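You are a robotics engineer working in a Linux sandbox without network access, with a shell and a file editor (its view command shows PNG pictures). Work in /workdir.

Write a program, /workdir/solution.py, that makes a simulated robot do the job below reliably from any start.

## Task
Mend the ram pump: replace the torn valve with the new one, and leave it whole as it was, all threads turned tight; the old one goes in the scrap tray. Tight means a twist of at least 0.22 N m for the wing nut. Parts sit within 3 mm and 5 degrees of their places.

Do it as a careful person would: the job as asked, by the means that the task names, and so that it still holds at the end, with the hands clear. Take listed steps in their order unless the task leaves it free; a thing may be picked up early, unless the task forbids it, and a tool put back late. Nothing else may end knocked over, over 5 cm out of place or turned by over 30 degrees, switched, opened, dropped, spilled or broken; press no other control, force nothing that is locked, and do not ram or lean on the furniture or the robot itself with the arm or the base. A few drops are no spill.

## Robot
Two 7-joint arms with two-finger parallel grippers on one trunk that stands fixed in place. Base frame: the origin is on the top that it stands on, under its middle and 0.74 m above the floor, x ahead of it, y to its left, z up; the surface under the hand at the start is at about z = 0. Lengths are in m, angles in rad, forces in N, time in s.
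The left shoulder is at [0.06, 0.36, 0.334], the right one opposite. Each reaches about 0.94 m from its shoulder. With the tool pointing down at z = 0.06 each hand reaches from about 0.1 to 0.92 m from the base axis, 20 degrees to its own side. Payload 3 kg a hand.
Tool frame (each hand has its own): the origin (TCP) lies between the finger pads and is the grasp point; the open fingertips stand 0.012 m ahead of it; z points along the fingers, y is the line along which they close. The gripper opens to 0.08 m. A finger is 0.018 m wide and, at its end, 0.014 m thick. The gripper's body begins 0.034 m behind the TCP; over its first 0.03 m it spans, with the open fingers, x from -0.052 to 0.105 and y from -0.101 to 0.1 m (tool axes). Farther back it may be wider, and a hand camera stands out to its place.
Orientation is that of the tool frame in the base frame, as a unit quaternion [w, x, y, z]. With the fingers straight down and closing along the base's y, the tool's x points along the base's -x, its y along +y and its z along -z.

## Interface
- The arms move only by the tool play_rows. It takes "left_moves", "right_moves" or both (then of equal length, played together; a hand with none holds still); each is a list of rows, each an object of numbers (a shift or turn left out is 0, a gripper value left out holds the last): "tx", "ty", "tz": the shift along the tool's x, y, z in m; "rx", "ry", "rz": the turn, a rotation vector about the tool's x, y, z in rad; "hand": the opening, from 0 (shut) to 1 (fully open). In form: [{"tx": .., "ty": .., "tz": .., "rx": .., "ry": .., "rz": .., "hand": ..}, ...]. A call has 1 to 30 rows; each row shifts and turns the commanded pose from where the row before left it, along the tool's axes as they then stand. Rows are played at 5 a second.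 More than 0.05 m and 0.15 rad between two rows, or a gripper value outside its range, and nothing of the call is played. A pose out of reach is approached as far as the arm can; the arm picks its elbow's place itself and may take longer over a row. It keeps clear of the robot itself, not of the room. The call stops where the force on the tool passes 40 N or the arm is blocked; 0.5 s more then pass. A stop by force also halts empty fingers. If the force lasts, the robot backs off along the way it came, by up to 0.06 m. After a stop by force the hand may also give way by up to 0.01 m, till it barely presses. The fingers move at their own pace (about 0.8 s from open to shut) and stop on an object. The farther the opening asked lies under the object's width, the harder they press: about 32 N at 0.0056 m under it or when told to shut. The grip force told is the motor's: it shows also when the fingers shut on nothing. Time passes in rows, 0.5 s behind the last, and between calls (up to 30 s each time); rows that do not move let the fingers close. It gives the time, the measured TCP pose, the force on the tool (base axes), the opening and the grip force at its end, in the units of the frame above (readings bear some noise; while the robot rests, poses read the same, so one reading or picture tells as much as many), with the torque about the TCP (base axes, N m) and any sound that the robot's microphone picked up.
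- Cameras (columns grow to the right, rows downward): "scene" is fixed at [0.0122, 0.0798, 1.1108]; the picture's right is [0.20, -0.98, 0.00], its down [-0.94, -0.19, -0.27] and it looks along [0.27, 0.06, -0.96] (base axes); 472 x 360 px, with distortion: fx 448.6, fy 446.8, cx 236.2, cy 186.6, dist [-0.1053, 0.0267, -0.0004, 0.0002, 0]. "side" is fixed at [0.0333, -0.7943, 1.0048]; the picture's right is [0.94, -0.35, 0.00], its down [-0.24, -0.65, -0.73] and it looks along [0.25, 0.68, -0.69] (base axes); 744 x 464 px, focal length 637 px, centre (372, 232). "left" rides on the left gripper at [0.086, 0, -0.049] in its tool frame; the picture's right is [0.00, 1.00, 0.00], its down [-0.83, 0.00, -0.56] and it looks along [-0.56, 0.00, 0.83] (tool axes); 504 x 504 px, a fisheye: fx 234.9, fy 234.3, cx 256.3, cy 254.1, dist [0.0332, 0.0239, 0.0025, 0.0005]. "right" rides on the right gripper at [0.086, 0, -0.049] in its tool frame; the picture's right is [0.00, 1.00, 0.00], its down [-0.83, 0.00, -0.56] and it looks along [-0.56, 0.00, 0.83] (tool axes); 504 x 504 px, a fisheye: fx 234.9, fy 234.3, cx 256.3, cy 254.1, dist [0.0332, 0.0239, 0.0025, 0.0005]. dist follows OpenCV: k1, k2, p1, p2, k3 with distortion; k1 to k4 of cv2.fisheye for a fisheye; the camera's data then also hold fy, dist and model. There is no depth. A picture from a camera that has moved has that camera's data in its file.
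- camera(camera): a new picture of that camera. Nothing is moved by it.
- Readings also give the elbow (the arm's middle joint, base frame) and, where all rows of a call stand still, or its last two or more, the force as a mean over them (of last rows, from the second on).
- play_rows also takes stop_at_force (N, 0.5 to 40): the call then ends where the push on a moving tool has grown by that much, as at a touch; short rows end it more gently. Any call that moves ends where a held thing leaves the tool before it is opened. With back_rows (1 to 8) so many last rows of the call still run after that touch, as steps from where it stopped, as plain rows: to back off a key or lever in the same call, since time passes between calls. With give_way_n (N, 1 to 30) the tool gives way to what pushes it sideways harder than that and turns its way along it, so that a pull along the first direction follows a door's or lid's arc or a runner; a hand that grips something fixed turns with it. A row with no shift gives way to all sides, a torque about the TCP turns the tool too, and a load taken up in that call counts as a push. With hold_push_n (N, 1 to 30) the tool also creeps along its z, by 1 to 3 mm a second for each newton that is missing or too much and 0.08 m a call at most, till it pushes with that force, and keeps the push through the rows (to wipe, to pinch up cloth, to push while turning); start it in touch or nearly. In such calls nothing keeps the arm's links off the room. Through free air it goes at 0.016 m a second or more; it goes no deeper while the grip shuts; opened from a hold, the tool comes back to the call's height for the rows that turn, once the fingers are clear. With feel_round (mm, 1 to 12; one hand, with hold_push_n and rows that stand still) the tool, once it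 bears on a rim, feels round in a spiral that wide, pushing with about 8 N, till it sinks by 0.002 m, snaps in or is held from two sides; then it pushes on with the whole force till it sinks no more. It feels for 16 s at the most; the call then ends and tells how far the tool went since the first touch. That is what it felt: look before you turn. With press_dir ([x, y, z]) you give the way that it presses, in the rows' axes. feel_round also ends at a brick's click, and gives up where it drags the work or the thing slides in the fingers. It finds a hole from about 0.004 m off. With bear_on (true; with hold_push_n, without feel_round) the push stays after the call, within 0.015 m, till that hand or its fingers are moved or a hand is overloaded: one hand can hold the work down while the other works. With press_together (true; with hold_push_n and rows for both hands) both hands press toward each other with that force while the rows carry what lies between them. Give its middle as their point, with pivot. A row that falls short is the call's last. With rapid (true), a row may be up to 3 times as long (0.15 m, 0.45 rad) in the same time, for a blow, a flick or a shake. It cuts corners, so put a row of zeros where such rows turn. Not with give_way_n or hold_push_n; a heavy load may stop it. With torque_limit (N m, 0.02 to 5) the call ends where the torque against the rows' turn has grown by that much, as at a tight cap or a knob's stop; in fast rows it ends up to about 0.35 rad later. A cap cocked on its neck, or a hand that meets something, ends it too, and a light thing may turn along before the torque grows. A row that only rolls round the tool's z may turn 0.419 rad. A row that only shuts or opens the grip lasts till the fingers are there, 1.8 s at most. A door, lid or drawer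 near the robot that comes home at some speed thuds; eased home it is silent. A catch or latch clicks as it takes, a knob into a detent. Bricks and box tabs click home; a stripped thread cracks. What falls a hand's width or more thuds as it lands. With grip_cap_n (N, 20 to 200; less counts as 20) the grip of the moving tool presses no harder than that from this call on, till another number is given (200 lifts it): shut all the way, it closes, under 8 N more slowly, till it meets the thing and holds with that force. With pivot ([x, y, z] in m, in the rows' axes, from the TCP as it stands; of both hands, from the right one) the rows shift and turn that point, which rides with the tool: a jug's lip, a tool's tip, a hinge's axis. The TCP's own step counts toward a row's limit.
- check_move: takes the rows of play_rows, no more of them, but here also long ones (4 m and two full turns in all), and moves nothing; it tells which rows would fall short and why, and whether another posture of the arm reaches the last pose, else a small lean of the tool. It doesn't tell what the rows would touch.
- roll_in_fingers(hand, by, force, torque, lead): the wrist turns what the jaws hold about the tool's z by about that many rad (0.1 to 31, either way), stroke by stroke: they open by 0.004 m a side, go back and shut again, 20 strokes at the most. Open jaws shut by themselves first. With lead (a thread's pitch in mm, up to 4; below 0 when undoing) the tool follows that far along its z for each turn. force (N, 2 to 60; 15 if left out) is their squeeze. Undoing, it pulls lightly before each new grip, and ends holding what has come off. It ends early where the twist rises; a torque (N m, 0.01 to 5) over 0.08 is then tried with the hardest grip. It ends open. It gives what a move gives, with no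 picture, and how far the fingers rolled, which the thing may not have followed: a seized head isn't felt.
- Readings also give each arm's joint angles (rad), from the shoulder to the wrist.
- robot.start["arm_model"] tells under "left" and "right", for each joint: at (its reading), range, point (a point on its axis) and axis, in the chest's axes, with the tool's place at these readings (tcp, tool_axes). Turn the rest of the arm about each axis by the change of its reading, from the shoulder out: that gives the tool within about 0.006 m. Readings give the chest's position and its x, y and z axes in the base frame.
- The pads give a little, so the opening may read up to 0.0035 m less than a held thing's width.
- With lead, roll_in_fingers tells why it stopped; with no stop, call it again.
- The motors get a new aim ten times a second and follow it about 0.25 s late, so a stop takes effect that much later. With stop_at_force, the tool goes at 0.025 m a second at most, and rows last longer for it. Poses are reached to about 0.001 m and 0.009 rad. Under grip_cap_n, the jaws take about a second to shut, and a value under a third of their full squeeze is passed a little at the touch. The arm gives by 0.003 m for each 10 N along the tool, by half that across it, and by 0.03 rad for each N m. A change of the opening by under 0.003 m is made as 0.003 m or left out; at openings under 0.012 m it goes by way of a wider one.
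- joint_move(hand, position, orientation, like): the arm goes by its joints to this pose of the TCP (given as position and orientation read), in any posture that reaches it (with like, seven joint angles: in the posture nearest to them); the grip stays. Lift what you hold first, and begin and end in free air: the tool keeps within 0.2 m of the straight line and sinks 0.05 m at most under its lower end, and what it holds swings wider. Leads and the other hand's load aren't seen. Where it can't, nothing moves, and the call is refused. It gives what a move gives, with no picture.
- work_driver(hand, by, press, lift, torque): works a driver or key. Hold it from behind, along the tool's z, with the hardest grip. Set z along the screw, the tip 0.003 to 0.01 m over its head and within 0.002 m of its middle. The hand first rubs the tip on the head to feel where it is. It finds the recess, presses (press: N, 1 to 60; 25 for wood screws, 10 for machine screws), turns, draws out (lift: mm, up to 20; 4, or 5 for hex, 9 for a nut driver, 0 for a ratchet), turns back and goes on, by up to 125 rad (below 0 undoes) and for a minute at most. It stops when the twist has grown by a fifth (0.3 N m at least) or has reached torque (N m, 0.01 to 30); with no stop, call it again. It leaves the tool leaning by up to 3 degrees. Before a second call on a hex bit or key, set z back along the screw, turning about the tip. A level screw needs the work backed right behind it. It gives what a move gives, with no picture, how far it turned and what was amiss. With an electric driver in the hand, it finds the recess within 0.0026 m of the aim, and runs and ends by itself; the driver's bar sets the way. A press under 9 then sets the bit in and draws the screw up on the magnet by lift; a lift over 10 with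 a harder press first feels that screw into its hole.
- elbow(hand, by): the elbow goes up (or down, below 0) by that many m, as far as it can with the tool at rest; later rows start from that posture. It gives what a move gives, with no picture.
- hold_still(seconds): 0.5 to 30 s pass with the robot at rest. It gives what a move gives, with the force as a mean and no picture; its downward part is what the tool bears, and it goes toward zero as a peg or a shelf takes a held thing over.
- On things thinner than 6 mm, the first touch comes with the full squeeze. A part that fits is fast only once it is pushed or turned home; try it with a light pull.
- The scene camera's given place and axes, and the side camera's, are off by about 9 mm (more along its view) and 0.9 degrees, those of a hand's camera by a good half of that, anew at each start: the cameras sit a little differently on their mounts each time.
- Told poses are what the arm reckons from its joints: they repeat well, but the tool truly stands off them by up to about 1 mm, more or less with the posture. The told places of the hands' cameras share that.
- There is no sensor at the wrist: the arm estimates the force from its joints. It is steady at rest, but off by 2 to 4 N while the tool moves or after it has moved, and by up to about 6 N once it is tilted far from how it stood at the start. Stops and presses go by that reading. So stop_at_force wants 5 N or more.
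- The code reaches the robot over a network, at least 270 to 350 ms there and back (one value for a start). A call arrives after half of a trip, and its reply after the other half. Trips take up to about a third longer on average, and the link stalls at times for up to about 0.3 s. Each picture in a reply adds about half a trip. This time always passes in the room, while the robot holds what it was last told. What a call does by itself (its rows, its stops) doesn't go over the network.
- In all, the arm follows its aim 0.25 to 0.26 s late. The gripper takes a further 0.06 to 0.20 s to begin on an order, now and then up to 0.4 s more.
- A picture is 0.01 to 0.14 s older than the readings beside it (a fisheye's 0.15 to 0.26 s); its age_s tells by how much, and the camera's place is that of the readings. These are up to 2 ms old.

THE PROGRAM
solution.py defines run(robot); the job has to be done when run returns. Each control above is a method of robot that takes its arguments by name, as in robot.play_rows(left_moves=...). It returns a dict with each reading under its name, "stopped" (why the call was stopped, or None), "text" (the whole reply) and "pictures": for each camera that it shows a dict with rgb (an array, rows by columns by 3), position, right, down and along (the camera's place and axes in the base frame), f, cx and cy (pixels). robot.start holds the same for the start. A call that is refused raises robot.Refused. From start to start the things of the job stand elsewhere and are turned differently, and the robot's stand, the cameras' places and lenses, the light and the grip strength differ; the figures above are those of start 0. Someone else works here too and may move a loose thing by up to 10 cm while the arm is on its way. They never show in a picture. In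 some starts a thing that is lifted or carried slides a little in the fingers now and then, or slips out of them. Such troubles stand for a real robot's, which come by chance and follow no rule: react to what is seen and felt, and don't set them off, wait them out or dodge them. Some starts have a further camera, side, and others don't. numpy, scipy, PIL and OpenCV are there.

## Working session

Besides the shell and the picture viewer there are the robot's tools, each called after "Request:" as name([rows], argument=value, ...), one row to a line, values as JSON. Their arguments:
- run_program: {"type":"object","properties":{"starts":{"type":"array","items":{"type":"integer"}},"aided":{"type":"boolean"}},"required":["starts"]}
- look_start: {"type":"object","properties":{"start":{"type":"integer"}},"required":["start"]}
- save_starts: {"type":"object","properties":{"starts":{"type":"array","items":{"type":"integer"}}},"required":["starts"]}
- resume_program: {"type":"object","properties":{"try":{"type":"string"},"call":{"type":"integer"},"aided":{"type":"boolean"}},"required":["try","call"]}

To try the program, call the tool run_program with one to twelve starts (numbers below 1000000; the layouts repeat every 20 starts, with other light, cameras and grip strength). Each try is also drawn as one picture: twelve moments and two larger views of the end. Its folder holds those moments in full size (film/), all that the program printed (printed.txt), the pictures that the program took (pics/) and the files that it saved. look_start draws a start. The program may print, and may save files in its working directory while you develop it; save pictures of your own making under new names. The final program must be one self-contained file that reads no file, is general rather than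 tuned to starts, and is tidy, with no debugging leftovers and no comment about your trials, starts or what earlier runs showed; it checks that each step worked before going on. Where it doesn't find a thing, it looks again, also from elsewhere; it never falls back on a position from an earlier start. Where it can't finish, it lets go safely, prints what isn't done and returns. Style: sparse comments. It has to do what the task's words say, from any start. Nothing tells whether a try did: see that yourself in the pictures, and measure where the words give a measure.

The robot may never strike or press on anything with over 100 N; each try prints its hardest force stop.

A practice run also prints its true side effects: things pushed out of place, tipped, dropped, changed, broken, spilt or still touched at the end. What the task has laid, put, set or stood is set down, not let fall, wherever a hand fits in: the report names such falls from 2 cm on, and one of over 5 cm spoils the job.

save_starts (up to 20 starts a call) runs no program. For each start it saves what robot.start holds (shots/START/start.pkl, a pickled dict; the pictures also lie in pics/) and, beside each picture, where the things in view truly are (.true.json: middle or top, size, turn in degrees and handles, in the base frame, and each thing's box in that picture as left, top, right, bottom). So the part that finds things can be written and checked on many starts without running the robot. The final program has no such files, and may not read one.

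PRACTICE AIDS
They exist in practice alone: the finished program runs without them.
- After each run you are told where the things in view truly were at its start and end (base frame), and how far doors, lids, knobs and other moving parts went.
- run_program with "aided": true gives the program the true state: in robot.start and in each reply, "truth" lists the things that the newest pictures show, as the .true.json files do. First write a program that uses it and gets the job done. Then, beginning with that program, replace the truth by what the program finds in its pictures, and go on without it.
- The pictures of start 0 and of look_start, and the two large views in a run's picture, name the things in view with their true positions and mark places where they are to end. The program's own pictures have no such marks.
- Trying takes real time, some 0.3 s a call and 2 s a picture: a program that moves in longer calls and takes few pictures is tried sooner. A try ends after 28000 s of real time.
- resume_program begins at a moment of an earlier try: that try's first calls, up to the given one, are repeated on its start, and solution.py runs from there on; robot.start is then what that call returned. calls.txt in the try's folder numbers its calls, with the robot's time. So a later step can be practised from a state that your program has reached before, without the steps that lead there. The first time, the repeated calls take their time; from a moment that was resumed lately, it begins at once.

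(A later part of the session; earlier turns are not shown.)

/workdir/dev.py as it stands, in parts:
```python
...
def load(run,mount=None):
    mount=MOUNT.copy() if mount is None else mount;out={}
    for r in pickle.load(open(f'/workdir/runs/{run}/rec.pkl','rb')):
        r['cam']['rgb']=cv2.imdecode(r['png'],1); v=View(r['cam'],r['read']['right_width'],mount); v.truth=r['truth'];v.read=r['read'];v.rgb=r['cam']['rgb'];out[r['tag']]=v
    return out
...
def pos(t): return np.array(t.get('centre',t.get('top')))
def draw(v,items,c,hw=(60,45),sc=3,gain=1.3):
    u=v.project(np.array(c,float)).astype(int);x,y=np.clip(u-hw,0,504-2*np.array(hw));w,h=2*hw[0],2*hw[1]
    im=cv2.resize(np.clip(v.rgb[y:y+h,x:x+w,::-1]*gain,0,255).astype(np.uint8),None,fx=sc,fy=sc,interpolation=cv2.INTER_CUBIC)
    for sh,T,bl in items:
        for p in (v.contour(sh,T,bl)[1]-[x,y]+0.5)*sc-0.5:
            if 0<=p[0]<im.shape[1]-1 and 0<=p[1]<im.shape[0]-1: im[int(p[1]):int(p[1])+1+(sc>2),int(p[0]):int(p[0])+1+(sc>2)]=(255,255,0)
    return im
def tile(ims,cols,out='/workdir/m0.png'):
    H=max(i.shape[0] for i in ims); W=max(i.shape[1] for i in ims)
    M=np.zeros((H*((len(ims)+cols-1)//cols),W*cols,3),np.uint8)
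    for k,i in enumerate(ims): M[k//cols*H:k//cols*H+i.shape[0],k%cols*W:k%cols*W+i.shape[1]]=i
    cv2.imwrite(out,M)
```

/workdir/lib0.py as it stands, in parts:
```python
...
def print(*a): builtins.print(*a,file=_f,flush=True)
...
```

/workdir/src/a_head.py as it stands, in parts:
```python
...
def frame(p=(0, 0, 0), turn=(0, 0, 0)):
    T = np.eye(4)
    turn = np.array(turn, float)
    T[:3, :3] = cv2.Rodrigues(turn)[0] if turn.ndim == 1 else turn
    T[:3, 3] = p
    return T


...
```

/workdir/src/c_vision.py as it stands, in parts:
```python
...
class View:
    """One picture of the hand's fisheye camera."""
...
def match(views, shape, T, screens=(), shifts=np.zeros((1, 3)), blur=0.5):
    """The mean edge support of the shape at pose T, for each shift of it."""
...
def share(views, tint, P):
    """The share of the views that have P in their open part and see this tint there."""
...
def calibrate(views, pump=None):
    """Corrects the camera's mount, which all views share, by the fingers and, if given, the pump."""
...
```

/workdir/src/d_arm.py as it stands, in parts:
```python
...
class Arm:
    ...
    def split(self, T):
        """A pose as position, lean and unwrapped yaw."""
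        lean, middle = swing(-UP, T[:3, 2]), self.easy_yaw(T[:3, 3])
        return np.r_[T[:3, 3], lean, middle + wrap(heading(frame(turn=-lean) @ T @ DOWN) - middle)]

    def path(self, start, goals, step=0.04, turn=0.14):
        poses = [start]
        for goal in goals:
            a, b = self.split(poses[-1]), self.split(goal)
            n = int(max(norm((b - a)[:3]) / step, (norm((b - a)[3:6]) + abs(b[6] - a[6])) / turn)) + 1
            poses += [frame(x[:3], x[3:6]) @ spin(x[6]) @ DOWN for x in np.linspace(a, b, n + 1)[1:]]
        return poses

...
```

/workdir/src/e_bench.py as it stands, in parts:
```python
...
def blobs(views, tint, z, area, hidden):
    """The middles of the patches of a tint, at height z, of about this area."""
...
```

```bash
cd /workdir && cat src/d_arm.py src/e_bench.py src/z_dev.py
```

```text
# ---------------------------------------------------------------- the arm

FULL_OPENING = 0.08


class Arm:
    def __init__(self, robot, side):
        self.robot, self.side, self.state = robot, side, robot.start
        chest = frame(self.state['chest position'], np.array(self.state['chest axes']).T)
        self.shoulder = apply(chest, self.state['arm_model'][side]['point'][1])
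        self.mount = MOUNT.copy()
        self.offsets = []

    def read(self, name):
        return np.array(self.state[f'{self.side}_{name}'])

    @property
    def pose(self):
        offset = np.median(self.offsets[-9:], axis=0) if self.offsets else 0
        return frame(self.read('position') + offset, Rotation.from_quat(np.roll(self.read('orientation'), -1)).as_matrix())

    @property
    def width(self):
        return float(self.read('width'))

    def easy_yaw(self, p):
        """The yaw at which the last joint is in the middle of its range."""
        return np.arctan2(p[1] - self.shoulder[1], p[0] - self.shoulder[0]) + 45 * DEG

    def split(self, T):
        """A pose as position, lean and unwrapped yaw."""
        lean, middle = swing(-UP, T[:3, 2]), self.easy_yaw(T[:3, 3])
        return np.r_[T[:3, 3], lean, middle + wrap(heading(frame(turn=-lean) @ T @ DOWN) - middle)]

    def path(self, start, goals, step=0.04, turn=0.14):
        poses = [start]
        for goal in goals:
            a, b = self.split(poses[-1]), self.split(goal)
            n = int(max(norm((b - a)[:3]) / step, (norm((b - a)[3:6]) + abs(b[6] - a[6])) / turn)) + 1
            poses += [frame(x[:3], x[3:6]) @ spin(x[6]) @ DOWN for x in np.linspace(a, b, n + 1)[1:]]
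        return poses

    @staticmethod
    def rows(poses):
        steps = [inv(a) @ b for a, b in zip(poses, poses[1:])]
        return [dict(zip(('tx', 'ty', 'tz', 'rx', 'ry', 'rz'), map(float, np.r_[d[:3, 3], rotvec(d)]))) for d in steps]

    def play(self, rows, **options):
        """Returns why the rows were stopped, or None."""
        for k in range(0, len(rows), 30):
            self.state = self.robot.play_rows(**{f'{self.side}_moves': rows[k:k + 30]}, **options)
            if self.state['stopped']:
                return self.state['stopped']
        return None

    def must(self, rows, **options):
        stopped = self.play(rows, **options)
        if stopped:
            raise Trouble(f'a move was stopped: {stopped}')

    def reaches(self, *goals):
        rows = self.rows(self.path(self.pose, goals, 0.12, 0.8))
        return f'{self.side} hand would fall short' not in self.robot.check_move(**{f'{self.side}_moves': rows[:30]})

    def miss(self, goal):
        error = inv(self.pose) @ goal
        return max(norm(error[:3, 3]), 0.05 * norm(rotvec(error)))

    def move(self, *goals, step=0.04, within=None):
        self.must(self.rows(self.path(self.pose, goals, step)))
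        for _ in range(3):
            if self.miss(goals[-1]) < (within or 3 * MM):
                break
            self.must(self.rows(self.path(self.pose, goals[-1:], step)))
        if self.miss(goals[-1]) > 5 * MM:
            raise Trouble('a pose was not reached')

    def touch(self, goal, force=6, step=4 * MM):
        """Goes toward the goal until it meets something; tells whether it did."""
        return bool(self.play(self.rows(self.path(self.pose, [goal], step)), stop_at_force=force))

    def rise(self, height, step=0.01):
        self.move(shifted(self.pose, height * UP), step=step)

    def grip(self, opening, **options):
        self.play([dict(hand=float(opening / FULL_OPENING))], **options)

    def look(self):
        self.must([{}])
        view = View(self.robot.camera(camera=self.side)['pictures'][self.side], self.width, self.mount)
        self.offsets.append(view.tool[:3, 3] - self.read('position'))
        return view


def hand_points(opening):
    """Points on the hand in its frame, and the room (m) that each can do without."""
    half = opening / MM / 2
    fingers = np.vstack([box((-9, 9), (-half - 14, -half, half, half + 14), (12, 0)),
                         box((-11, 11), (-half - 27, half + 27), (-20,))])
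    body = np.vstack([box((-22, 0, 22), np.linspace(-101, 101, 15), (-34,)),
                      box((-32, 32), np.linspace(-101, 101, 15), (-65, -100)),
                      box(np.linspace(30, 106, 7), (-18, 0, 18), (-34, -75)),
                      box((-52,), (-18, 18), (-50, -90))] + [ring(48, z, n=12) for z in (-110, -150, -190)])
    return np.vstack([fingers, body]) * MM, np.r_[np.full(len(fingers), 0.012), np.zeros(len(body))]


def wrist_points(T, shoulder):
    """Points on the wrist and the near forearm, for elbows that lie roughly over the line to the shoulder."""
    along = T[:3, 2]
    top = T[:3, 3] - 0.207 * along
    inward = (shoulder - top) * [1, 1, 0]
    points = []
    for angle in np.array([-25, 0, 25]) * DEG:
        forearm = apply(spin(angle), inward / norm(inward))
        out = forearm - along * (forearm @ along)
        out /= norm(out)
        across = np.cross(along, out)
        centres = [top + 0.088 * out + s * across for s in np.linspace(-0.07, 0.07, 7)]
        centres += [top + 0.044 * out, top + 0.088 * out + 0.07 * (forearm + UP)]
        points += [centre + 0.052 * d for centre in centres for d in (-UP, out, -out, across, -across)]
    return np.array(points)


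# ---------------------------------------------------------------- the bench

CELL = 0.006
CELLS = np.stack(np.meshgrid(np.arange(0, 0.75, CELL), np.arange(-0.54, 0.54, CELL), [0.0], indexing='ij'), -1)[:, :, 0]


def carve(views):
    """How high each cell may be filled: up to the first place through which some view shows bare wood."""
    P = CELLS[:, :, None] + np.arange(0.006, 0.28, 0.012)[:, None] * UP
    solid = np.ones(P.shape[:3], bool)
    for view in views:
        wood = cv2.dilate(cv2.erode(view.tints['wood'], np.ones((7, 7))), np.ones((5, 5)))
        solid[solid] = sample(wood * view.open, view.project(P[solid])) < 0.5
    return ndimage.grey_closing(ndimage.grey_opening(np.cumprod(solid, 2).sum(2) * 0.012, 2), 4)


def footprint(shape, T, margin):
    outline = (apply(T, shape.points)[:, 1::-1] - CELLS[0, 0, 1::-1]) / CELL
    mask = np.zeros(CELLS.shape[:2], np.uint8)
    cv2.fillConvexPoly(mask, cv2.convexHull(outline.round().astype(np.int32)), 1)
    return ndimage.distance_transform_edt(1 - mask) * CELL <= margin


def blobs(views, tint, z, area, hidden):
    """The middles of the patches of a tint, at height z, of about this area."""
    fine = CELL / 3
    P = box(np.arange(0, 0.75, fine), np.arange(-0.54, 0.54, fine), [z]).reshape(-1, 3 * CELLS.shape[1], 3)
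    mask = (share(views, tint, P) > 0.4) & ~np.kron(hidden, np.ones((3, 3), bool))
    labels, count = ndimage.label(ndimage.binary_fill_holes(ndimage.binary_closing(mask)))
    sizes = np.bincount(labels.ravel()) * fine ** 2 / area
    order = sorted(range(1, count + 1), key=lambda k: abs(np.log(sizes[k])))
    return [P[labels == k].mean(0) for k in order if 0.15 < sizes[k] < 3]


class Room:
    """The free space over a map of heights."""

    def __init__(self, heights):
        self.heights = heights
        self.distance = (ndimage.distance_transform_edt(np.arange(0.003, 0.36, CELL) > heights[..., None]) - 0.5) * CELL

    def gap(self, P):
        index = ((P - CELLS[0, 0]) / CELL - [0, 0, 0.5]).T
        return ndimage.map_coordinates(self.distance, index, order=1, mode='nearest')

    def spacing(self, taller):
        return ndimage.distance_transform_edt(self.heights <= taller) * CELL


# ======================= development harness (never shipped) =======================
import pickle as _pk, time as _tm, traceback as _tb, builtins as _bi
_f = open('log.txt', 'w'); _rec = open('rec.bin', 'wb'); _S = dict(n=0, depth=0, truth={}, clock=0, job=None, pics=0)
np.set_printoptions(precision=1, suppress=True, linewidth=250)
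def _log(*a): _bi.print('%4d %4.0f' % (_S['n'], _S['clock']), ' ' * _S['depth'], *a, file=_f, flush=True)
def _p(T): return '(%.1f %.1f %.1f y%.1f t%.1f)' % (*(T[:3, 3] * 1e3), heading(T) / DEG, tilt(T) / DEG)
def _h(T): return 'held(%.2f %.2f %.2f lean %.1f %.1f)' % (*(T[:3, 3] * 1e3), np.arcsin(T[0, 2]) / DEG, np.arcsin(T[1, 2]) / DEG)
_NAMES = {'wing nut': 'wing nut', 'yoke': 'yoke bar', 'air dome': 'air dome', 'torn valve': 'torn', 'new valve': 'new valve'}
def _true(part, T):
    c = [t for t in _S.get('now') or [] if _NAMES[part.name] in t['name'] and 'centre' in t]
    if not c or T is None: return ''
    mid = apply(T, (0, 0, part.top / 2)); t = min(c, key=lambda t: norm(mid - t['centre']))
    return 'TRUE-est %s tilt %s yaw %s' % ((np.array(t['centre']) - mid) * 1e3, t.get('tilt'), t.get('yaw'))
class _Proxy:
    def __init__(s, r): s.r = r; s.start = r.start; s.Refused = r.Refused
    def __getattr__(s, name):
        def call(**k):
            _S['n'] += 1; r = getattr(s.r, name)(**k); _S['clock'] = r.get('clock', _S['clock'])
            if name == 'camera':
                _S['now'] = r.get('truth'); p = dict(r['pictures'][k['camera']]); p.pop('rgb'); j = _S['job']
                _pk.dump(dict(n=_S['n'], cam=p, truth=r.get('truth'), width=j.arm.width, mount=j.arm.mount.copy(), pump=j.pump, tray=j.tray,
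                              parts=[(q.name, q.pose, q.held, q.on_pump) for q in j.parts], stack=[f.name for f in _tb.extract_stack()][-8:]), _rec); _rec.flush()
                for t in r.get('truth') or []:
                    if t['name'] in ('tin oiler', 'leaflet', 'scrap tray', 'ram scrap', 'new valve'):
                        c = np.array(t.get('centre', t.get('top'))); o = _S['truth'].get(t['name']); _S['truth'][t['name']] = c
                        if o is not None and norm(o - c) > 0.004 and (t['name'] != 'new valve' or j.fresh.held is None): _log('!! MOVED', t['name'], o * 1e3, c * 1e3)
            elif name == 'play_rows':
                extra = [l for l in r['text'].split('\n') if l and not l.startswith(('left', 'right', 'chest', 'clock', 'truth'))]
                o = {a: b for a, b in k.items() if 'moves' not in a}
                if r['stopped'] or o or any('sound' in e or 'hear' in e for e in extra):
                    _log('.', o, 'z%.1f' % (r['right_position'][2] * 1e3), 'F', r['right_force'], 'Mz', r['right_moment'][2], 'w', r['right_width'], ' | '.join(extra)[:260])
            return r
        return call
def _wrap(name, show=None, enter=False):
    f = getattr(Job, name, None)
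    if f is None: return
    def g(self, *a, **k):
        part = a[0] if a and isinstance(a[0], Part) else None
        if enter: _log('>', name, part.name if part else ''); _S['depth'] += 1
        try: r = f(self, *a, **k)
        except Trouble as e:
            if not getattr(e, 'seen', 0): _log('!! TROUBLE in', name, ':', e, '| tool', _p(self.arm.pose), 'w', self.arm.width); e.seen = 1
            raise
        finally: _S['depth'] -= enter
        if show: _log(name, show(self, part, r))
        return r
    setattr(Job, name, g)
for _n in ('take_off', 'pick_up', 'put_on', 'discard', 'hunt', 'recover', 'stand_up', 'screw'): _wrap(_n, None, True)
_wrap('park', lambda j, p, r: _p(p.pose), True)
_wrap('find_pump', lambda j, p, r: _p(j.pump))
_wrap('choose', lambda j, p, r: '%s' % (j.arm.split(r) * np.r_[1e3, 1e3, 1e3, [1 / DEG] * 4]))
_wrap('check_hold', lambda j, p, r: '%s q%s w%.1f %s' % (_h(p.held), r and round(r, 2), j.arm.width * 1e3, _true(p, j.arm.pose @ p.held)))
_wrap('close_on', lambda j, p, r: '%s w%.1f g%.0f F%s %s' % (_h(p.held), j.arm.width * 1e3, j.arm.read('grip_force'), j.arm.read('force'), '' if p.on_pump else _true(p, p.pose)))
_wrap('see_nut', lambda j, p, r: 'h%.2f y%.1f q%.2f %s' % (r * 1e3, heading(p.pose) / DEG, _S['q'], _true(p, p.pose)))
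_wrap('is_free', lambda j, p, r: '%s F%s' % (r, j.arm.read('force')))
_wrap('wrench', lambda j, p, r: '%s y%.1f Mz %s' % (r, heading(p.pose) / DEG, j.arm.read('moment')[2]))
_wrap('lower_home', lambda j, p, r: 'off home %s F%s joints %s' % (((j.arm.pose @ p.held)[:3, 3] - p.home[:3, 3]) * 1e3, j.arm.read('force'), j.arm.read('joint angles')))
_search = search
def search(*a, **k):
    r = _search(*a, **k); _S['q'] = r[1]; return r
_init = Job.__init__
def _new(self, robot): _init(self, robot); _S['job'] = self
Job.__init__ = _new
_run = run
def run(robot):
    t0 = _tm.process_time()
    try: _run(_Proxy(robot))
    except Exception: _log(_tb.format_exc()); raise
    _log('END cpu %.0f' % (_tm.process_time() - t0))
```

```bash
cd /workdir && cat src/f_job.py
```

```text
# ---------------------------------------------------------------- the job

PITCH = 1.25 * MM
TIGHT = 0.55
SURE = 0.42
SURVEY = (((0.32, -0.22, 0.42), 0), ((0.28, 0.08, 0.42), 0), ((0.40, 0.12, 0.42), 170), ((0.42, -0.20, 0.42), 170))
REST = (0.36, 0.60, 0.50)


class Part:
    """Lengths in mm: grip height, width between the pads, opening, and how far it slides on till it sits."""

    def __init__(self, name, shape, tint, area, grip, span, opening, lead, across=None, soft=False):
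        self.name, self.shape, self.tint, self.across, self.soft = name, shape, tint, across, soft
        self.area = area * MM * MM
        self.grip, self.span, self.opening, self.lead = np.array([grip, span, opening, lead]) * MM
        self.radius = norm(shape.points[:, :2], axis=1).max()
        self.top = shape.points[:, 2].max()
        self.pose = self.home = self.held = self.last_hold = None
        self.on_pump = False


class Job:
    def __init__(self, robot):
        self.arm, self.idle = Arm(robot, 'right'), Arm(robot, 'left')
        self.nuts = [Part('wing nut', NUT, 'brass', 330, 16, 39.4, 56, 3, 90 * DEG) for _ in range(2)]
        self.yoke = Part('yoke', YOKE, 'grey', 4200, 14, 30, 50, 21, 0.0)
        self.dome = Part('air dome', DOME, 'red', 4000, 96, 57.6, 80, 6)
        self.torn = Part('torn valve', VALVE, 'grey', 900, 21, 15.2, 36, 25)
        self.fresh = Part('new valve', VALVE, 'red', 1000, 21, 15.2, 36, 25, soft=True)
        self.parts = [*self.nuts, self.yoke, self.dome, self.torn, self.fresh]
        self.pump = self.tray = self.fixed = self.views = None
        self.table = 0.0

    # ---- finding things

    def survey(self, shift=(0, 0, 0)):
        self.arm.move(shifted(self.arm.pose, max(0, 0.36 - self.arm.pose[2, 3]) * UP))
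        views = []
        for p, yaw in SURVEY:
            self.arm.move(tool_at(np.add(p, shift), yaw * DEG))
            views.append(self.arm.look())
        return views

    def find_pump(self):
        arm = self.arm
        self.idle.move(tool_at(self.idle.pose[:3, 3] + 0.03 * UP, 0), tool_at(REST, 0))
        for shift in ((0, 0, 0), (0.05, 0.04, 0.04), (0.03, -0.06, -0.03)):
            views = self.survey(shift)
            calibrate(views)
            red = share(views, 'red', CELLS[:, :, None] + np.arange(0.09, 0.175, 0.02)[:, None] * UP).mean(2)
            red = ndimage.gaussian_filter(red, 2)
            if red.max() < 0.3:
                continue
            spot = CELLS[np.unravel_index(red.argmax(), red.shape)]
            for z, yaw, opening in ((0.38, 75, 0.08), (0.27, 75, 0.04), (0.27, -15, 0.02), (0.27, -105, 0.06), (0.38, -105, 0.08)):
                arm.move(tool_at(spot + z * UP, arm.easy_yaw(spot) + yaw * DEG))
                arm.grip(opening)
                views.append(arm.look())
            close = views[-4:-1]
            pump, _ = search(close, PUMP, [frame(spot, a * UP) for a in np.arange(0, 180, 4) * DEG], grid(2, 16, 16, 0),
                             lambda T: refine(close, PUMP, T, (4, 4, 3, 0, 0, 3)), blur=3, tries=2)
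            pump = calibrate(views, calibrate(views, pump))
            if match(close, PUMP, pump)[0] > SURE:
                break
        else:
            raise Trouble('the pump was not found')
        self.pump, self.table, self.views = pump, pump[2, 3], views
        places = [(-STUD_X, NUT_Z), (STUD_X, NUT_Z), (0, YOKE_Z), (0, SEAT_Z), (0, SEAT_Z), (0, SEAT_Z)]
        for part, (x, z) in zip(self.parts, places):
            part.home = pump @ frame((x * MM, 0, z * MM))
            if part is not self.fresh:
                part.pose, part.on_pump = part.home, True
        self.tray = self.spot_tray(views)
        self.fresh.pose = self.spot(self.fresh, views)
        self.chart(views)

    def near_pump(self, x, y):
        local = abs(apply(inv(self.pump), CELLS))
        return (local[..., 0] < x) & (local[..., 1] < y)

    def spot_tray(self, views):
        for p in blobs(views, 'grey', self.table + 0.02, 0.013, self.near_pump(0.075, 0.045))[:6]:
            poses = [frame((*p[:2], self.table), a * UP) for a in np.arange(0, 180, 5) * DEG]
            T, support = search(views, TRAY, poses, grid(3, 15, 15, 0),
                                lambda T: refine(views, TRAY, T, (4, 4, 0, 0, 0, 4)), tries=2)
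            if support > SURE:
                return T
        raise Trouble('the scrap tray was not found')

    def spot(self, part, views):
        for p in blobs(views, part.tint, self.table + 0.004, part.area, self.near_pump(0.075, 0.045))[:6]:
            T, support = search(views, part.shape, [frame((*p[:2], self.table))], grid(1.5, 8, 8, 0),
                                lambda T: refine(views, part.shape, T, (3, 3, 0, 0, 0, 0)), blur=1, tries=2)
            if support > SURE:
                return T
        raise Trouble(f'the {part.name} was not found')

    def loose(self, but=None):
        return [p for p in self.parts if p is not but and p.pose is not None and p.held is None and not p.on_pump]

    def chart(self, views):
        heights = carve(views)
        heights[footprint(TRAY, self.tray, 0.018)] = 0
        for part in self.loose():
            heights[footprint(part.shape, part.pose, 0.018)] = 0
        for base in (self.arm.shoulder, self.idle.shoulder):
            heights[norm(CELLS[..., :2] - base[:2], axis=-1) < 0.15] = 0
        # Thin tops such as a spout do not show, so whatever else stands there counts as tall.
        heights[(heights > 0.03) & (heights < 0.19) & ~self.near_pump(0.16, 0.07) & (CELLS[..., 0] > 0.1)] = 0.19
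        heights[self.near_pump(0.07, 0.02)] = 0.214
        self.fixed = heights

    def room(self, but=None):
        heights = self.fixed.copy()
        rim = footprint(TRAY, self.tray, 0.003)
        rim &= ~ndimage.binary_erosion(rim, iterations=2)
        heights = np.maximum(heights, rim * 0.029)
        for part in self.loose(but):
            top = apply(part.pose, part.shape.points)[:, 2].max()
            heights = np.maximum(heights, footprint(part.shape, part.pose, 0) * top)
        return Room(heights)

    # ---- moving about

    def gap(self, T, opening, room, load=None):
        points, grace = hand_points(opening)
        hand = apply(T, points)
        gaps = [(room.gap(hand) + grace).min(), room.gap(wrist_points(T, self.arm.shoulder)).min(),
                (hand[:, 2] - self.table + 2.5 * grace).min()]
        if load is not None:
            gaps.append(room.gap(apply(T @ load.held, load.shape.points[::20])).min())
        return min(gaps)

    def route(self, goal, room):
        """Up, across as low as there is room, and down."""
        here = self.arm.pose
        load = next((p for p in self.parts if p.held is not None), None)
        for z in np.arange(max(here[2, 3], goal[2, 3]), 0.43, 0.015):
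            ends = [shifted(T, (z - T[2, 3]) * UP) for T in (here, goal)]
            if all(self.gap(T, self.arm.width, room, load) > 0.02 for T in self.arm.path(ends[0], ends[1:], 0.02)):
                return [*ends, goal]
        return [shifted(T, max(0.42 - T[2, 3], 0) * UP) for T in (here, goal)] + [goal]

    def travel(self, goal, but=None):
        self.arm.move(*self.route(goal, self.room(but)))

    def choose(self, options, part):
        """Of these (tool pose, drawback), the one with the most room that the arm reaches."""
        arm, room, rated = self.arm, self.room(part), []
        for T, drawback in options:
            way = [T @ frame((0, 0, -back)) for back in (0, 0.05, 0.1)]
            gap = min(self.gap(W, part.opening, room) for W in way)
            wrist = min(norm(wrist_points(W, arm.shoulder).mean(0) - arm.shoulder) for W in way)
            x = arm.split(T)
            twist = abs(x[6] - arm.easy_yaw(x[:3]))
            if gap > 2 * MM and twist < 150 * DEG:
                cost = 60 * max(0.025 - gap, 0) + 40 * max(0.24 - wrist, 0) + norm(x[3:6]) + 0.05 * twist ** 2
                rated.append((cost + drawback, T))
        for _, T in sorted(rated, key=lambda pair: pair[0])[:25]:
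            if arm.reaches(*self.route(T @ frame((0, 0, -0.1)), room), T):
                return T
        raise Trouble(f'there is no room for the hand at the {part.name}')

    # ---- holding things

    def check_hold(self, part):
        """Measures how the part lies in the fingers."""
        view = self.arm.look()
        if view.width < 0.4 * part.span:
            part.held = None
            raise Trouble(f'the {part.name} is not in the hand')
        shape = part.shape
        if part.soft:
            squash = inv(part.held[:3, :3]) @ np.diag([1, min(1, view.width / part.span), 1]) @ part.held[:3, :3]
            shape = Shape([c @ squash for c in shape.solids], [(c @ squash, n) for c, n in shape.lines])
        T = refine([view], shape, view.tool @ part.held, (1, 0.5, 0.1, 0.1, 0.3, 0.1), about=view.tool)
        part.held = inv(view.tool) @ T
        return match([view], shape, T)[0]

    def close_on(self, part):
        self.arm.grip(part.span - 2.5 * MM if part.soft else 0)
        if not 0.6 * part.span < self.arm.width < part.span + 3 * MM:
            raise Trouble(f'the fingers missed the {part.name}')
        part.held = inv(self.arm.pose) @ part.pose
        part.held[1, 3] = -part.grip * part.held[1, 2]

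    def let_go(self, part):
        part.pose, part.last_hold, part.held = self.arm.pose @ part.held, part.held, None
        self.arm.grip(part.opening)

    def pump_yaw(self, part):
        """The hand's yaw for this part: clear of the studs, and easy on the wrist."""
        if part in self.nuts:
            return self.arm.easy_yaw(part.home[:3, 3]) + 90 * DEG
        yaw = heading(self.pump) - (0 if part is self.yoke else 35 * DEG)
        easy = self.arm.easy_yaw(self.pump[:3, 3])
        return easy + wrap(yaw - easy, np.pi)

    def take_off(self, part):
        arm = self.arm
        if part in self.nuts:
            self.unscrew(part)
        else:
            grasp = tool_at(part.pose[:3, 3] + part.grip * UP, self.pump_yaw(part))
            arm.grip(part.opening)
            self.travel(shifted(grasp, (0.25 - grasp[2, 3]) * UP))
            arm.move(shifted(grasp, 0.035 * UP), within=0.5 * MM)
            arm.look()
            if arm.touch(grasp, 8):
                raise Trouble(f'the fingers met something over the {part.name}')
            arm.move(grasp, within=0.4 * MM)
            self.close_on(part)
        part.on_pump = False
        arm.rise(part.lead + 0.012, step=0.005)
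        self.check_hold(part)

    def pick_up(self, part):
        arm = self.arm
        arm.grip(part.opening)
        yaws = np.arange(0, 360, 15) * DEG if part.across is None else part.across + np.array([0, np.pi])
        options = []
        for yaw, lean in itertools.product(yaws, np.array([0, 15, -15, 30, 45]) * DEG):
            hold = tool_at(part.grip * UP, yaw, lean)
            change = 0 if part.last_hold is None else norm(rotvec(part.last_hold @ hold))
            options.append((part.pose @ hold, 0.3 * min(change, 0.5)))
        hold = inv(part.pose) @ self.choose(options, part)
        self.travel(part.pose @ hold @ frame((0, 0, -0.1)), part)
        views = []
        for back in (0.1, 0.045):
            arm.move(part.pose @ hold @ frame((0, 0, -back)))
            views.append(arm.look())
            spread = (2, 2, 0, 0, 0, 0 if part.across is None else 4)
            T, support = search(views, part.shape, [part.pose], grid(1, 6, 6, 0),
                                lambda T: refine(views, part.shape, T, spread), blur=1, tries=2)
            if support < SURE:
                raise Trouble(f'the {part.name} is not where it was')
            part.pose = T
        if arm.touch(part.pose @ hold, 8):
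            raise Trouble(f'the fingers met something over the {part.name}')
        arm.move(part.pose @ hold, within=0.4 * MM)
        self.close_on(part)
        arm.rise(0.025, step=0.005)
        self.check_hold(part)

    def upright(self, part, place, yaw):
        """The tool pose that stands the held part at this place with the hand at this yaw."""
        T = tool_at((0, 0, 0), yaw)
        T = frame(turn=swing((T @ part.held)[:3, 2], UP)) @ T
        return shifted(T, place - (T @ part.held)[:3, 3])

    def parking(self, part):
        room = self.room(part)
        heights = np.maximum(room.heights, footprint(TRAY, self.tray, 0) * 0.029)
        low, tall = Room(heights).spacing(0.005), room.spacing(0.05)
        reach = norm(CELLS[..., :2] - self.arm.shoulder[:2], axis=-1)
        lack = np.maximum(np.maximum(0.16 - tall, (0.15 if part.top > 0.05 else part.radius + 0.06) - low), 0)
        cost = lack + 0.05 * norm(CELLS - self.pump[:3, 3], axis=-1)
        cost[(reach < 0.34) | (reach > 0.7) | (CELLS[..., 0] < 0.17) | (CELLS[..., 0] > 0.6) | (CELLS[..., 1] < -0.42)
             | (norm(CELLS[..., :2] - self.idle.shoulder[:2], axis=-1) < 0.28)] = np.inf
        return CELLS[np.unravel_index(cost.argmin(), cost.shape)] + self.table * UP

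    def set_down(self, part, options):
        arm = self.arm
        goal = self.choose(options, part)
        self.travel(goal @ frame((0, 0, -0.1)))
        arm.move(goal @ frame((0, 0, -0.02)))
        self.check_hold(part)
        if not arm.touch(shifted(goal, -0.008 * UP), 6, 3 * MM):
            raise Trouble(f'the {part.name} met no ground')
        self.let_go(part)
        arm.move(arm.pose @ frame((0, 0, -0.06)), step=0.02)

    def park(self, part):
        place = self.parking(part)
        self.set_down(part, [(self.upright(part, place, yaw), 0) for yaw in np.arange(0, 360, 15) * DEG])
        part.pose = frame((*part.pose[:2, 3], self.table), heading(part.pose) * UP)

    def discard(self, part):
        options = []
        for x, yaw, lean in itertools.product((0, -0.025, 0.025), np.arange(0, 360, 20) * DEG, np.array([0, 15, 30, 42]) * DEG):
            T = tool_at((0, 0, 0), yaw, lean)
            points = apply(T @ part.held, part.shape.points)
            foot = np.r_[points[:, :2].mean(0), points[:, 2].min()]
            options.append((shifted(T, apply(self.tray, (x, 0, 0.004)) - foot), 4 * abs(x)))
        self.set_down(part, options)

    def lower_home(self, part):
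        """Brings the held part onto its pin, ring or studs, as far down as it slides."""
        arm = self.arm
        place = part.home[:3, 3] + (7.5 * MM * UP if part in self.nuts else 0)

        def goal():
            return self.upright(part, place, self.pump_yaw(part))
        self.travel(shifted(goal(), (0.225 - place[2]) * UP))
        arm.move(shifted(goal(), (part.lead + 0.012) * UP), within=0.5 * MM)
        self.check_hold(part)
        arm.move(shifted(goal(), (part.lead + 0.003) * UP), within=0.25 * MM)
        arm.touch(shifted(goal(), -0.004 * UP), 7, 2 * MM)
        if arm.pose[2, 3] - goal()[2, 3] > 1.5 * MM:
            arm.play([{}] * 5, hold_push_n=8, feel_round=3)
        if abs(arm.pose[2, 3] - goal()[2, 3]) > 1.5 * MM:
            raise Trouble(f'the {part.name} did not go home')

    def put_on(self, part):
        self.lower_home(part)
        if part in self.nuts:
            self.screw(part)
        else:
            self.let_go(part)
            part.pose, part.on_pump = part.home, True
        self.arm.rise(0.25 - self.arm.pose[2, 3], step=0.03)

    # ---- the wing nuts

    def see_nut(self, nut, spread=15):
        """Measures the height and turn of a nut on its stud."""
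        view = self.arm.look()
        poses = [nut.pose @ spin(a * DEG) for a in np.arange(-spread, spread + 1, 5)]
        T, support = search([view], NUT, poses, grid(0.5, 0, 0, 2),
                            lambda T: refine([view], NUT, T, (0.1, 0.1, 1, 0, 0, 4)), blur=1, tries=2)
        if support < SURE:
            raise Trouble('a wing nut is not on its stud')
        nut.pose = frame((*nut.home[:2, 3], T[2, 3]), heading(T) * UP)
        return T[2, 3] - nut.home[2, 3]

    def roll(self, angle, pace=0.4):
        n = int(abs(angle) / pace) + 1
        return [dict(rz=float(-angle / n))] * n

    def face_nut(self, nut, way, across):
        """Turns the open hand to a yaw from which it can turn the nut this way; returns how far it can."""
        arm = self.arm
        easy = arm.easy_yaw(nut.home[:3, 3])
        yaw = easy - way * 65 * DEG + wrap(heading(nut.pose) + across - easy + way * 65 * DEG, np.pi)
        arm.must(self.roll(yaw - arm.split(arm.pose)[6]))
        arm.move(tool_at(nut.pose[:3, 3] + nut.grip * UP, yaw), within=0.5 * MM)
        return easy + way * 90 * DEG - yaw

    def stroke(self, nut, way, press=0.0):
        turn = self.face_nut(nut, way, 90 * DEG)
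        self.close_on(nut)
        self.turn_held(nut, turn, press)

    def turn_held(self, nut, turn, press):
        rise = turn / (2 * np.pi) * PITCH
        self.arm.must([dict(tz=float(press - rise / 2))] + self.roll(turn))
        nut.pose = shifted(nut.pose @ spin(turn), rise * UP)

    def is_free(self):
        z = self.arm.pose[2, 3]
        self.arm.must([dict(tz=-3 * MM)])
        return self.arm.pose[2, 3] - z > 1.6 * MM

    def release_nut(self, nut):
        nut.last_hold, nut.held = nut.held, None
        self.arm.grip(nut.opening)

    def wrench(self, nut, way, turn=None):
        """Turns the nut with the fingers against its wings; tells whether it came up tight."""
        arm = self.arm
        room = self.face_nut(nut, way, 0)
        start, slack = arm.split(arm.pose)[6], way * 47 * DEG
        arm.grip(0.025)
        arm.must(self.roll(0.7 * slack))
        rest = 0.3 * slack + (room if turn is None else turn)
        tight = arm.play(self.roll(rest, 0.11), torque_limit=TIGHT if way < 0 else 1.2)
        turned = arm.split(arm.pose)[6] - start - slack
        twist = arm.read('moment')[2]
        arm.must(self.roll(-0.4 * slack))
        twist -= arm.read('moment')[2]
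        arm.grip(nut.opening)
        nut.pose = shifted(nut.pose @ spin(turned), turned / (2 * np.pi) * PITCH * UP)
        return bool(tight) and twist > 0.7 * TIGHT

    def reach_nut(self, nut):
        self.arm.grip(nut.opening)
        easy = self.arm.easy_yaw(nut.home[:3, 3])
        self.travel(tool_at(nut.home[:3, 3] + 0.06 * UP, easy + wrap(heading(nut.pose) + 90 * DEG - easy, np.pi)))
        height = self.see_nut(nut, 90)
        self.arm.move(tool_at(nut.pose[:3, 3] + nut.grip * UP, self.arm.split(self.arm.pose)[6]), step=0.015)
        return height

    def unscrew(self, nut):
        if self.reach_nut(nut) < 1 * MM:
            self.wrench(nut, 1, 60 * DEG)
        for _ in range(24):
            self.face_nut(nut, 1, 90 * DEG)
            height = self.see_nut(nut)
            self.stroke(nut, 1)
            if height > 4.5 * MM and self.is_free():
                return
            self.release_nut(nut)
        raise Trouble('a wing nut does not come off')

    def screw(self, nut):
        nut.pose = self.arm.pose @ nut.held
        self.turn_held(nut, -np.pi, 0.5 * MM)
        if self.is_free():
            raise Trouble('a wing nut did not take the thread')
        self.release_nut(nut)
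        nut.on_pump = True
        for _ in range(24):
            self.face_nut(nut, -1, 90 * DEG)
            if self.see_nut(nut) < 1.1 * MM:
                return self.tighten(nut)
            self.stroke(nut, -1)
            self.release_nut(nut)
        raise Trouble('a wing nut does not run down')

    def tighten(self, nut):
        for _ in range(6):
            if self.wrench(nut, -1):
                return
        raise Trouble('a wing nut does not come tight')

    # ---- the whole of it

    def mend(self):
        self.find_pump()
        for part in (*self.nuts, self.yoke, self.dome):
            self.take_off(part)
            self.park(part)
        self.take_off(self.torn)
        self.discard(self.torn)
        for part in (self.fresh, self.dome, self.yoke, *self.nuts):
            self.pick_up(part)
            if part is self.fresh and abs(part.held[2, 2]) < 0.995:
                self.park(part)
                self.pick_up(part)
            self.put_on(part)
        self.arm.rise(0.1, step=0.04)
        self.arm.look()


def run(robot):
    try:
        Job(robot).mend()
    except Trouble as trouble:
        print('Not done:', trouble)
```

```bash
cd /workdir && cat dev.py && ls runs | tail -20 && ls runs/016_start9 runs/016_start9/pics && cat runs/016_start9/log.txt && cat tab.py
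```

```text
import glob,pickle,sys,time
src=''.join(open(f).read() for f in sorted(glob.glob('/workdir/src/[a-y]_*.py')))
exec(compile(src,'main','exec'))
np.set_printoptions(precision=2,suppress=True,linewidth=200)
def load(run,mount=None):
    mount=MOUNT.copy() if mount is None else mount;out={}
    for r in pickle.load(open(f'/workdir/runs/{run}/rec.pkl','rb')):
        r['cam']['rgb']=cv2.imdecode(r['png'],1); v=View(r['cam'],r['read']['right_width'],mount); v.truth=r['truth'];v.read=r['read'];v.rgb=r['cam']['rgb'];out[r['tag']]=v
    return out
def truths(V): return {t['name']:t for v in V.values() for t in v.truth}
def pos(t): return np.array(t.get('centre',t.get('top')))
def draw(v,items,c,hw=(60,45),sc=3,gain=1.3):
    u=v.project(np.array(c,float)).astype(int);x,y=np.clip(u-hw,0,504-2*np.array(hw));w,h=2*hw[0],2*hw[1]
    im=cv2.resize(np.clip(v.rgb[y:y+h,x:x+w,::-1]*gain,0,255).astype(np.uint8),None,fx=sc,fy=sc,interpolation=cv2.INTER_CUBIC)
    for sh,T,bl in items:
        for p in (v.contour(sh,T,bl)[1]-[x,y]+0.5)*sc-0.5:
            if 0<=p[0]<im.shape[1]-1 and 0<=p[1]<im.shape[0]-1: im[int(p[1]):int(p[1])+1+(sc>2),int(p[0]):int(p[0])+1+(sc>2)]=(255,255,0)
    return im
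def tile(ims,cols,out='/workdir/m0.png'):
    H=max(i.shape[0] for i in ims); W=max(i.shape[1] for i in ims)
    M=np.zeros((H*((len(ims)+cols-1)//cols),W*cols,3),np.uint8)
    for k,i in enumerate(ims): M[k//cols*H:k//cols*H+i.shape[0],k%cols*W:k%cols*W+i.shape[1]]=i
    cv2.imwrite(out,M)
012_start9
013_start10
014_start7
015_start101
015_start103
015_start104
015_start105
015_start106
015_start108
015_start110
015_start112
015_start114
015_start115
015_start117
015_start118
016_start0
016_start11
016_start9
017_start0
018_start0
runs/016_start9:
calls.txt
film
film.png
log.txt
pics
printed.txt
rec.bin
solution.py

runs/016_start9/pics:
000_left.json
000_left.png
000_right.json
000_right.png
000_scene.json
000_scene.png
000_side.json
000_side.png
006_right.json
006_right.png
010_right.json
010_right.png
014_right.json
014_right.png
018_right.json
018_right.png
023_right.json
023_right.png
027_right.json
027_right.png
032_right.json
032_right.png
037_right.json
037_right.png
042_right.json
042_right.png
  34   49  !! TROUBLE in find_pump : the scrap tray was not found | tool (258.3 65.4 380.5 y-175.3 t179.6) w 0.0801
  34   49  END cpu 5
import json,glob,pickle
for s in range(20):
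    th={}
    for f in glob.glob(f'shots/{s}/pics/*.true.json'):
        for t in json.load(open(f))['things']:
            k=(t['name'],tuple(t.get('centre',t.get('top'))))
            th[k]=t
    d=pickle.load(open(f'shots/{s}/start.pkl','rb'))
    print('==',s,list(d['pictures']),d['left_position'],d['right_position'],d['chest position'],d['chest axes'][0], d['pictures']['scene']['position'])
    for k,t in sorted(th.items()):
        print('   ',k,t['size'],t['yaw'],t.get('foot_top_z'))
```

```bash
cd /workdir && cat runs/016_start0/log.txt | cut -c1-220 | awk 'NR<22 || NR>70'
```

```text
  34   50  find_pump (369.5 119.8 -0.2 y90.0 t0.0)
  34   50  > take_off wing nut
  38   63   see_nut h0.17 y90.4 q0.71 TRUE-est [ 0.4  0.2 -0.5] tilt 0 yaw -90.0
  47   76   . {'torque_limit': 1.2} z207.9 F [1.5, -2.0, -0.7] Mz -0.07 w 0.0252 
  49   79   wrench False y150.3 Mz 0.0
  53   83   see_nut h0.44 y149.7 q0.65 TRUE-est [0.4 0.2 0.3] tilt 0 yaw -30.0
  58   90   close_on held(0.68 0.12 15.90 lean -0.3 -0.4) w39.3 g32 F[ 5.   0.  -1.5] 
  67  100   see_nut h0.92 y-82.2 q0.65 TRUE-est [ 0.4  0.2 -0.2] tilt 0 yaw 99.0
  70  104   close_on held(0.52 -0.00 15.77 lean 0.2 0.0) w39.0 g32 F[ 0.9 -1.1 -0.5] 
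  78  115   see_nut h1.38 y101.5 q0.66 TRUE-est [0.4 0.2 0.3] tilt 0 yaw -80.0
  83  121   close_on held(-0.00 -0.01 16.11 lean 0.2 0.0) w39.3 g31 F[ 0.6 -1.  -0.4] 
  91  132   see_nut h2.07 y-80.5 q0.65 TRUE-est [ 0.4  0.2 -0.4] tilt 0 yaw 98.0
  94  136   close_on held(0.10 0.01 15.82 lean -0.3 -0.0) w39.3 g32 F[ 0.2 -2.8 -1.6] 
 101  146   see_nut h2.60 y97.5 q0.63 TRUE-est [0.4 0.2 0.1] tilt 0 yaw -83.0
 104  149   close_on held(0.73 0.06 16.10 lean 0.1 -0.2) w39.3 g32 F[ 0.1 -2.1  1.1] 
 111  159   see_nut h3.27 y-81.8 q0.67 TRUE-est [0.4 0.2 0.4] tilt 0 yaw 99.0
 114  163   close_on held(-0.06 -0.00 16.02 lean 0.1 0.0) w39.0 g31 F[-0.2 -2.7 -1.5] 
 121  173   see_nut h3.92 y99.3 q0.66 TRUE-est [ 0.4  0.2 -0.2] tilt 0 yaw -80.0
 124  177   close_on held(0.18 -0.03 16.08 lean 0.1 0.1) w39.3 g31 F[ 0.9 -1.3 -1.8] 
 133  189   see_nut h4.43 y-80.6 q0.66 TRUE-est [0.4 0.2 0.3] tilt 0 yaw 100.0
 136  193   close_on held(0.19 -0.01 15.97 lean 0.2 0.0) w39.0 g32 F[ 0.4 -1.8  0. ] 
 361  497   close_on held(-0.60 -0.01 16.28 lean 0.2 0.0) w39.3 g31 F[-0.3 -0.4  0.7] 
 363  500   is_free True F[ 0.4 -1.2 -0.9]
 366  503   check_hold held(-0.61 -0.06 16.26 lean 0.3 0.0) q0.69 w39.3 TRUE-est [0.3 0.6 0.3] tilt 0 yaw -75.0
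 366  503  > park wing nut
 367  503   choose [ 389.9 -252.5   16.1   -0.3    0.     0.    90. ]
 371  511   check_hold held(-1.07 -0.09 16.24 lean 0.3 0.0) q0.68 w39.0 TRUE-est [0.9 0.2 0.9] tilt 0 yaw -180.0
 372  515   . {'stop_at_force': 6} z16.0 F [0.6, -2.2, -0.9] Mz 0.14 w 0.039 stopped in row 9 (right hand): the force on the tool changed by as much as was asked; the commanded pose now lies on the row's line, as far alo
 374  518  park (389.8 -250.7 -0.2 y-0.1 t0.0)
 374  518  > take_off yoke
 382  531   . {'stop_at_force': 8} z196.2 F [1.2, -1.1, -1.2] Mz 0.04 w 0.0501 
 387  537   close_on held(0.32 -0.02 13.50 lean -0.2 0.1) w29.7 g32 F[-0.9 -2.4 -0.4] 
 390  540   check_hold held(1.10 0.03 13.44 lean -0.1 0.1) q0.79 w29.7 TRUE-est [0.3 1.1 0.3] tilt 0 yaw -90.0
 390  540  > park yoke
 391  540   choose [ 540.6 -275.1   13.2    0.1    0.    -0.    60. ]
 395  548   check_hold held(1.21 -0.03 13.38 lean -0.2 0.1) q0.65 w29.7 TRUE-est [0.4 1.2 0.1] tilt 0 yaw -120.0
 396  551   . {'stop_at_force': 6} z13.6 F [0.7, -1.6, -3.4] Mz 0.09 w 0.0297 stopped in row 9 (right hand): the force on the tool changed by as much as was asked; the commanded pose now lies on the row's line, as far al
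 398  554  park (540.2 -276.2 -0.2 y59.8 t0.0)
 398  554  > take_off air dome
 406  567   . {'stop_at_force': 8} z165.7 F [0.6, -1.0, -0.1] Mz 0.08 w 0.0798 
 411  573   close_on held(0.78 -0.86 95.90 lean -0.0 0.5) w57.0 g32 F[-0.5 -0.3 -0.2] 
 414  576   check_hold held(0.76 -0.92 95.85 lean 0.0 0.5) q0.64 w57.0 TRUE-est [ 0.9 -0.1  0.2] tilt 0 yaw -90.0
 414  576  > park air dome
 415  576   choose [600.   78.8  95.7  -0.    0.5   0.   90. ]
 416  580   . {} z346.2 F [1.2, -1.8, 0.4] Mz 0.06 w 0.0 heard: thud | stopped in row 11 (right hand): the held thing left the tool; the commanded pose is now the measured one
 416  580   !! TROUBLE in park : a move was stopped: stopped in row 11 (right hand): the held thing left the tool; the commanded pose is now the measured one | tool (586.7 80.9 346.1 y-92.4 t179.5) w 0.0
 416  580  END cpu 9
```

```bash
cd /workdir && cat >> dev.py <<'EOF'
def recs(run,shared=None):
    """views of a harness run, in order"""
    import os
    f=open(f'/workdir/runs/{run}/rec.bin','rb');R=[]
    while True:
        try:R.append(pickle.load(f))
        except EOFError:break
    files=[p for p in sorted(glob.glob(f'/workdir/runs/{run}/pics/*_right.png'),key=lambda p:int(os.path.basename(p).split('_')[0])) if not os.path.basename(p).startswith('000')]
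    files=files[-len(R):]
    return list(zip(R,files))
def view_of(rf,mount=None):
    r,f=rf;r['cam']['rgb']=cv2.imread(f)[...,::-1].copy()
    v=View(r['cam'],r['width'],r['mount'] if mount is None else mount);v.truth=r['truth'];v.rgb=r['cam']['rgb'];v.rec=r;return v
EOF
cat > t8.py <<'EOF'
from dev import *
ims=[]
for run in ('016_start9','016_start11'):
    R=recs(run); m=MOUNT.copy(); V=[view_of(r,m) for r in R]; calibrate(V)
    tr={t['name']:t for v in V for t in v.truth}
    print(run,{k:(t.get('centre',t.get('top')),t['yaw']) for k,t in tr.items() if k in('scrap tray','ram scrap')})
    t=tr.get('scrap tray',tr.get('ram scrap')); c=pos(t)
    hid=np.zeros(CELLS.shape[:2],bool)
    print([b.round(3) for b in blobs(V,'grey',0.02,0.013,hid)])
    T=frame((*c[:2],0),(0,0,t['yaw']*DEG)); print('support',match(V,TRAY,T))
    for v in V[:3]: ims.append(draw(v,[],c,(80,60),2))
    fine = CELL / 3
    P = box(np.arange(0, 0.75, fine), np.arange(-0.54, 0.54, fine), [0.02]).reshape(-1, 3 * CELLS.shape[1], 3)
    s=share(V,'grey',P)[::-1,::-1]
    ims.append(cv2.resize(np.dstack([s*255]*3).astype(np.uint8),(345,240)))
tile(ims,4)
EOF
python3 t8.py
```

```text
016_start9 {'ram scrap': ([0.2, -0.259, 0.004], -121.0), 'scrap tray': ([0.2, -0.259, 0.014], -121.0)}
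[array([0.28, 0.13, 0.02]), array([0.06, 0.36, 0.02]), array([ 0.02, -0.  ,  0.02]), array([0.68, 0.49, 0.02]), array([0.24, 0.03, 0.02]), array([ 0.18, -0.51,  0.02])]
support [0.73]
016_start11 {'ram scrap': ([0.118, 0.106, 0.004], 74.0), 'scrap tray': ([0.118, 0.106, 0.014], 74.0)}
[array([0.38, 0.24, 0.02]), array([0.33, 0.12, 0.02])]
support [0.74]
```

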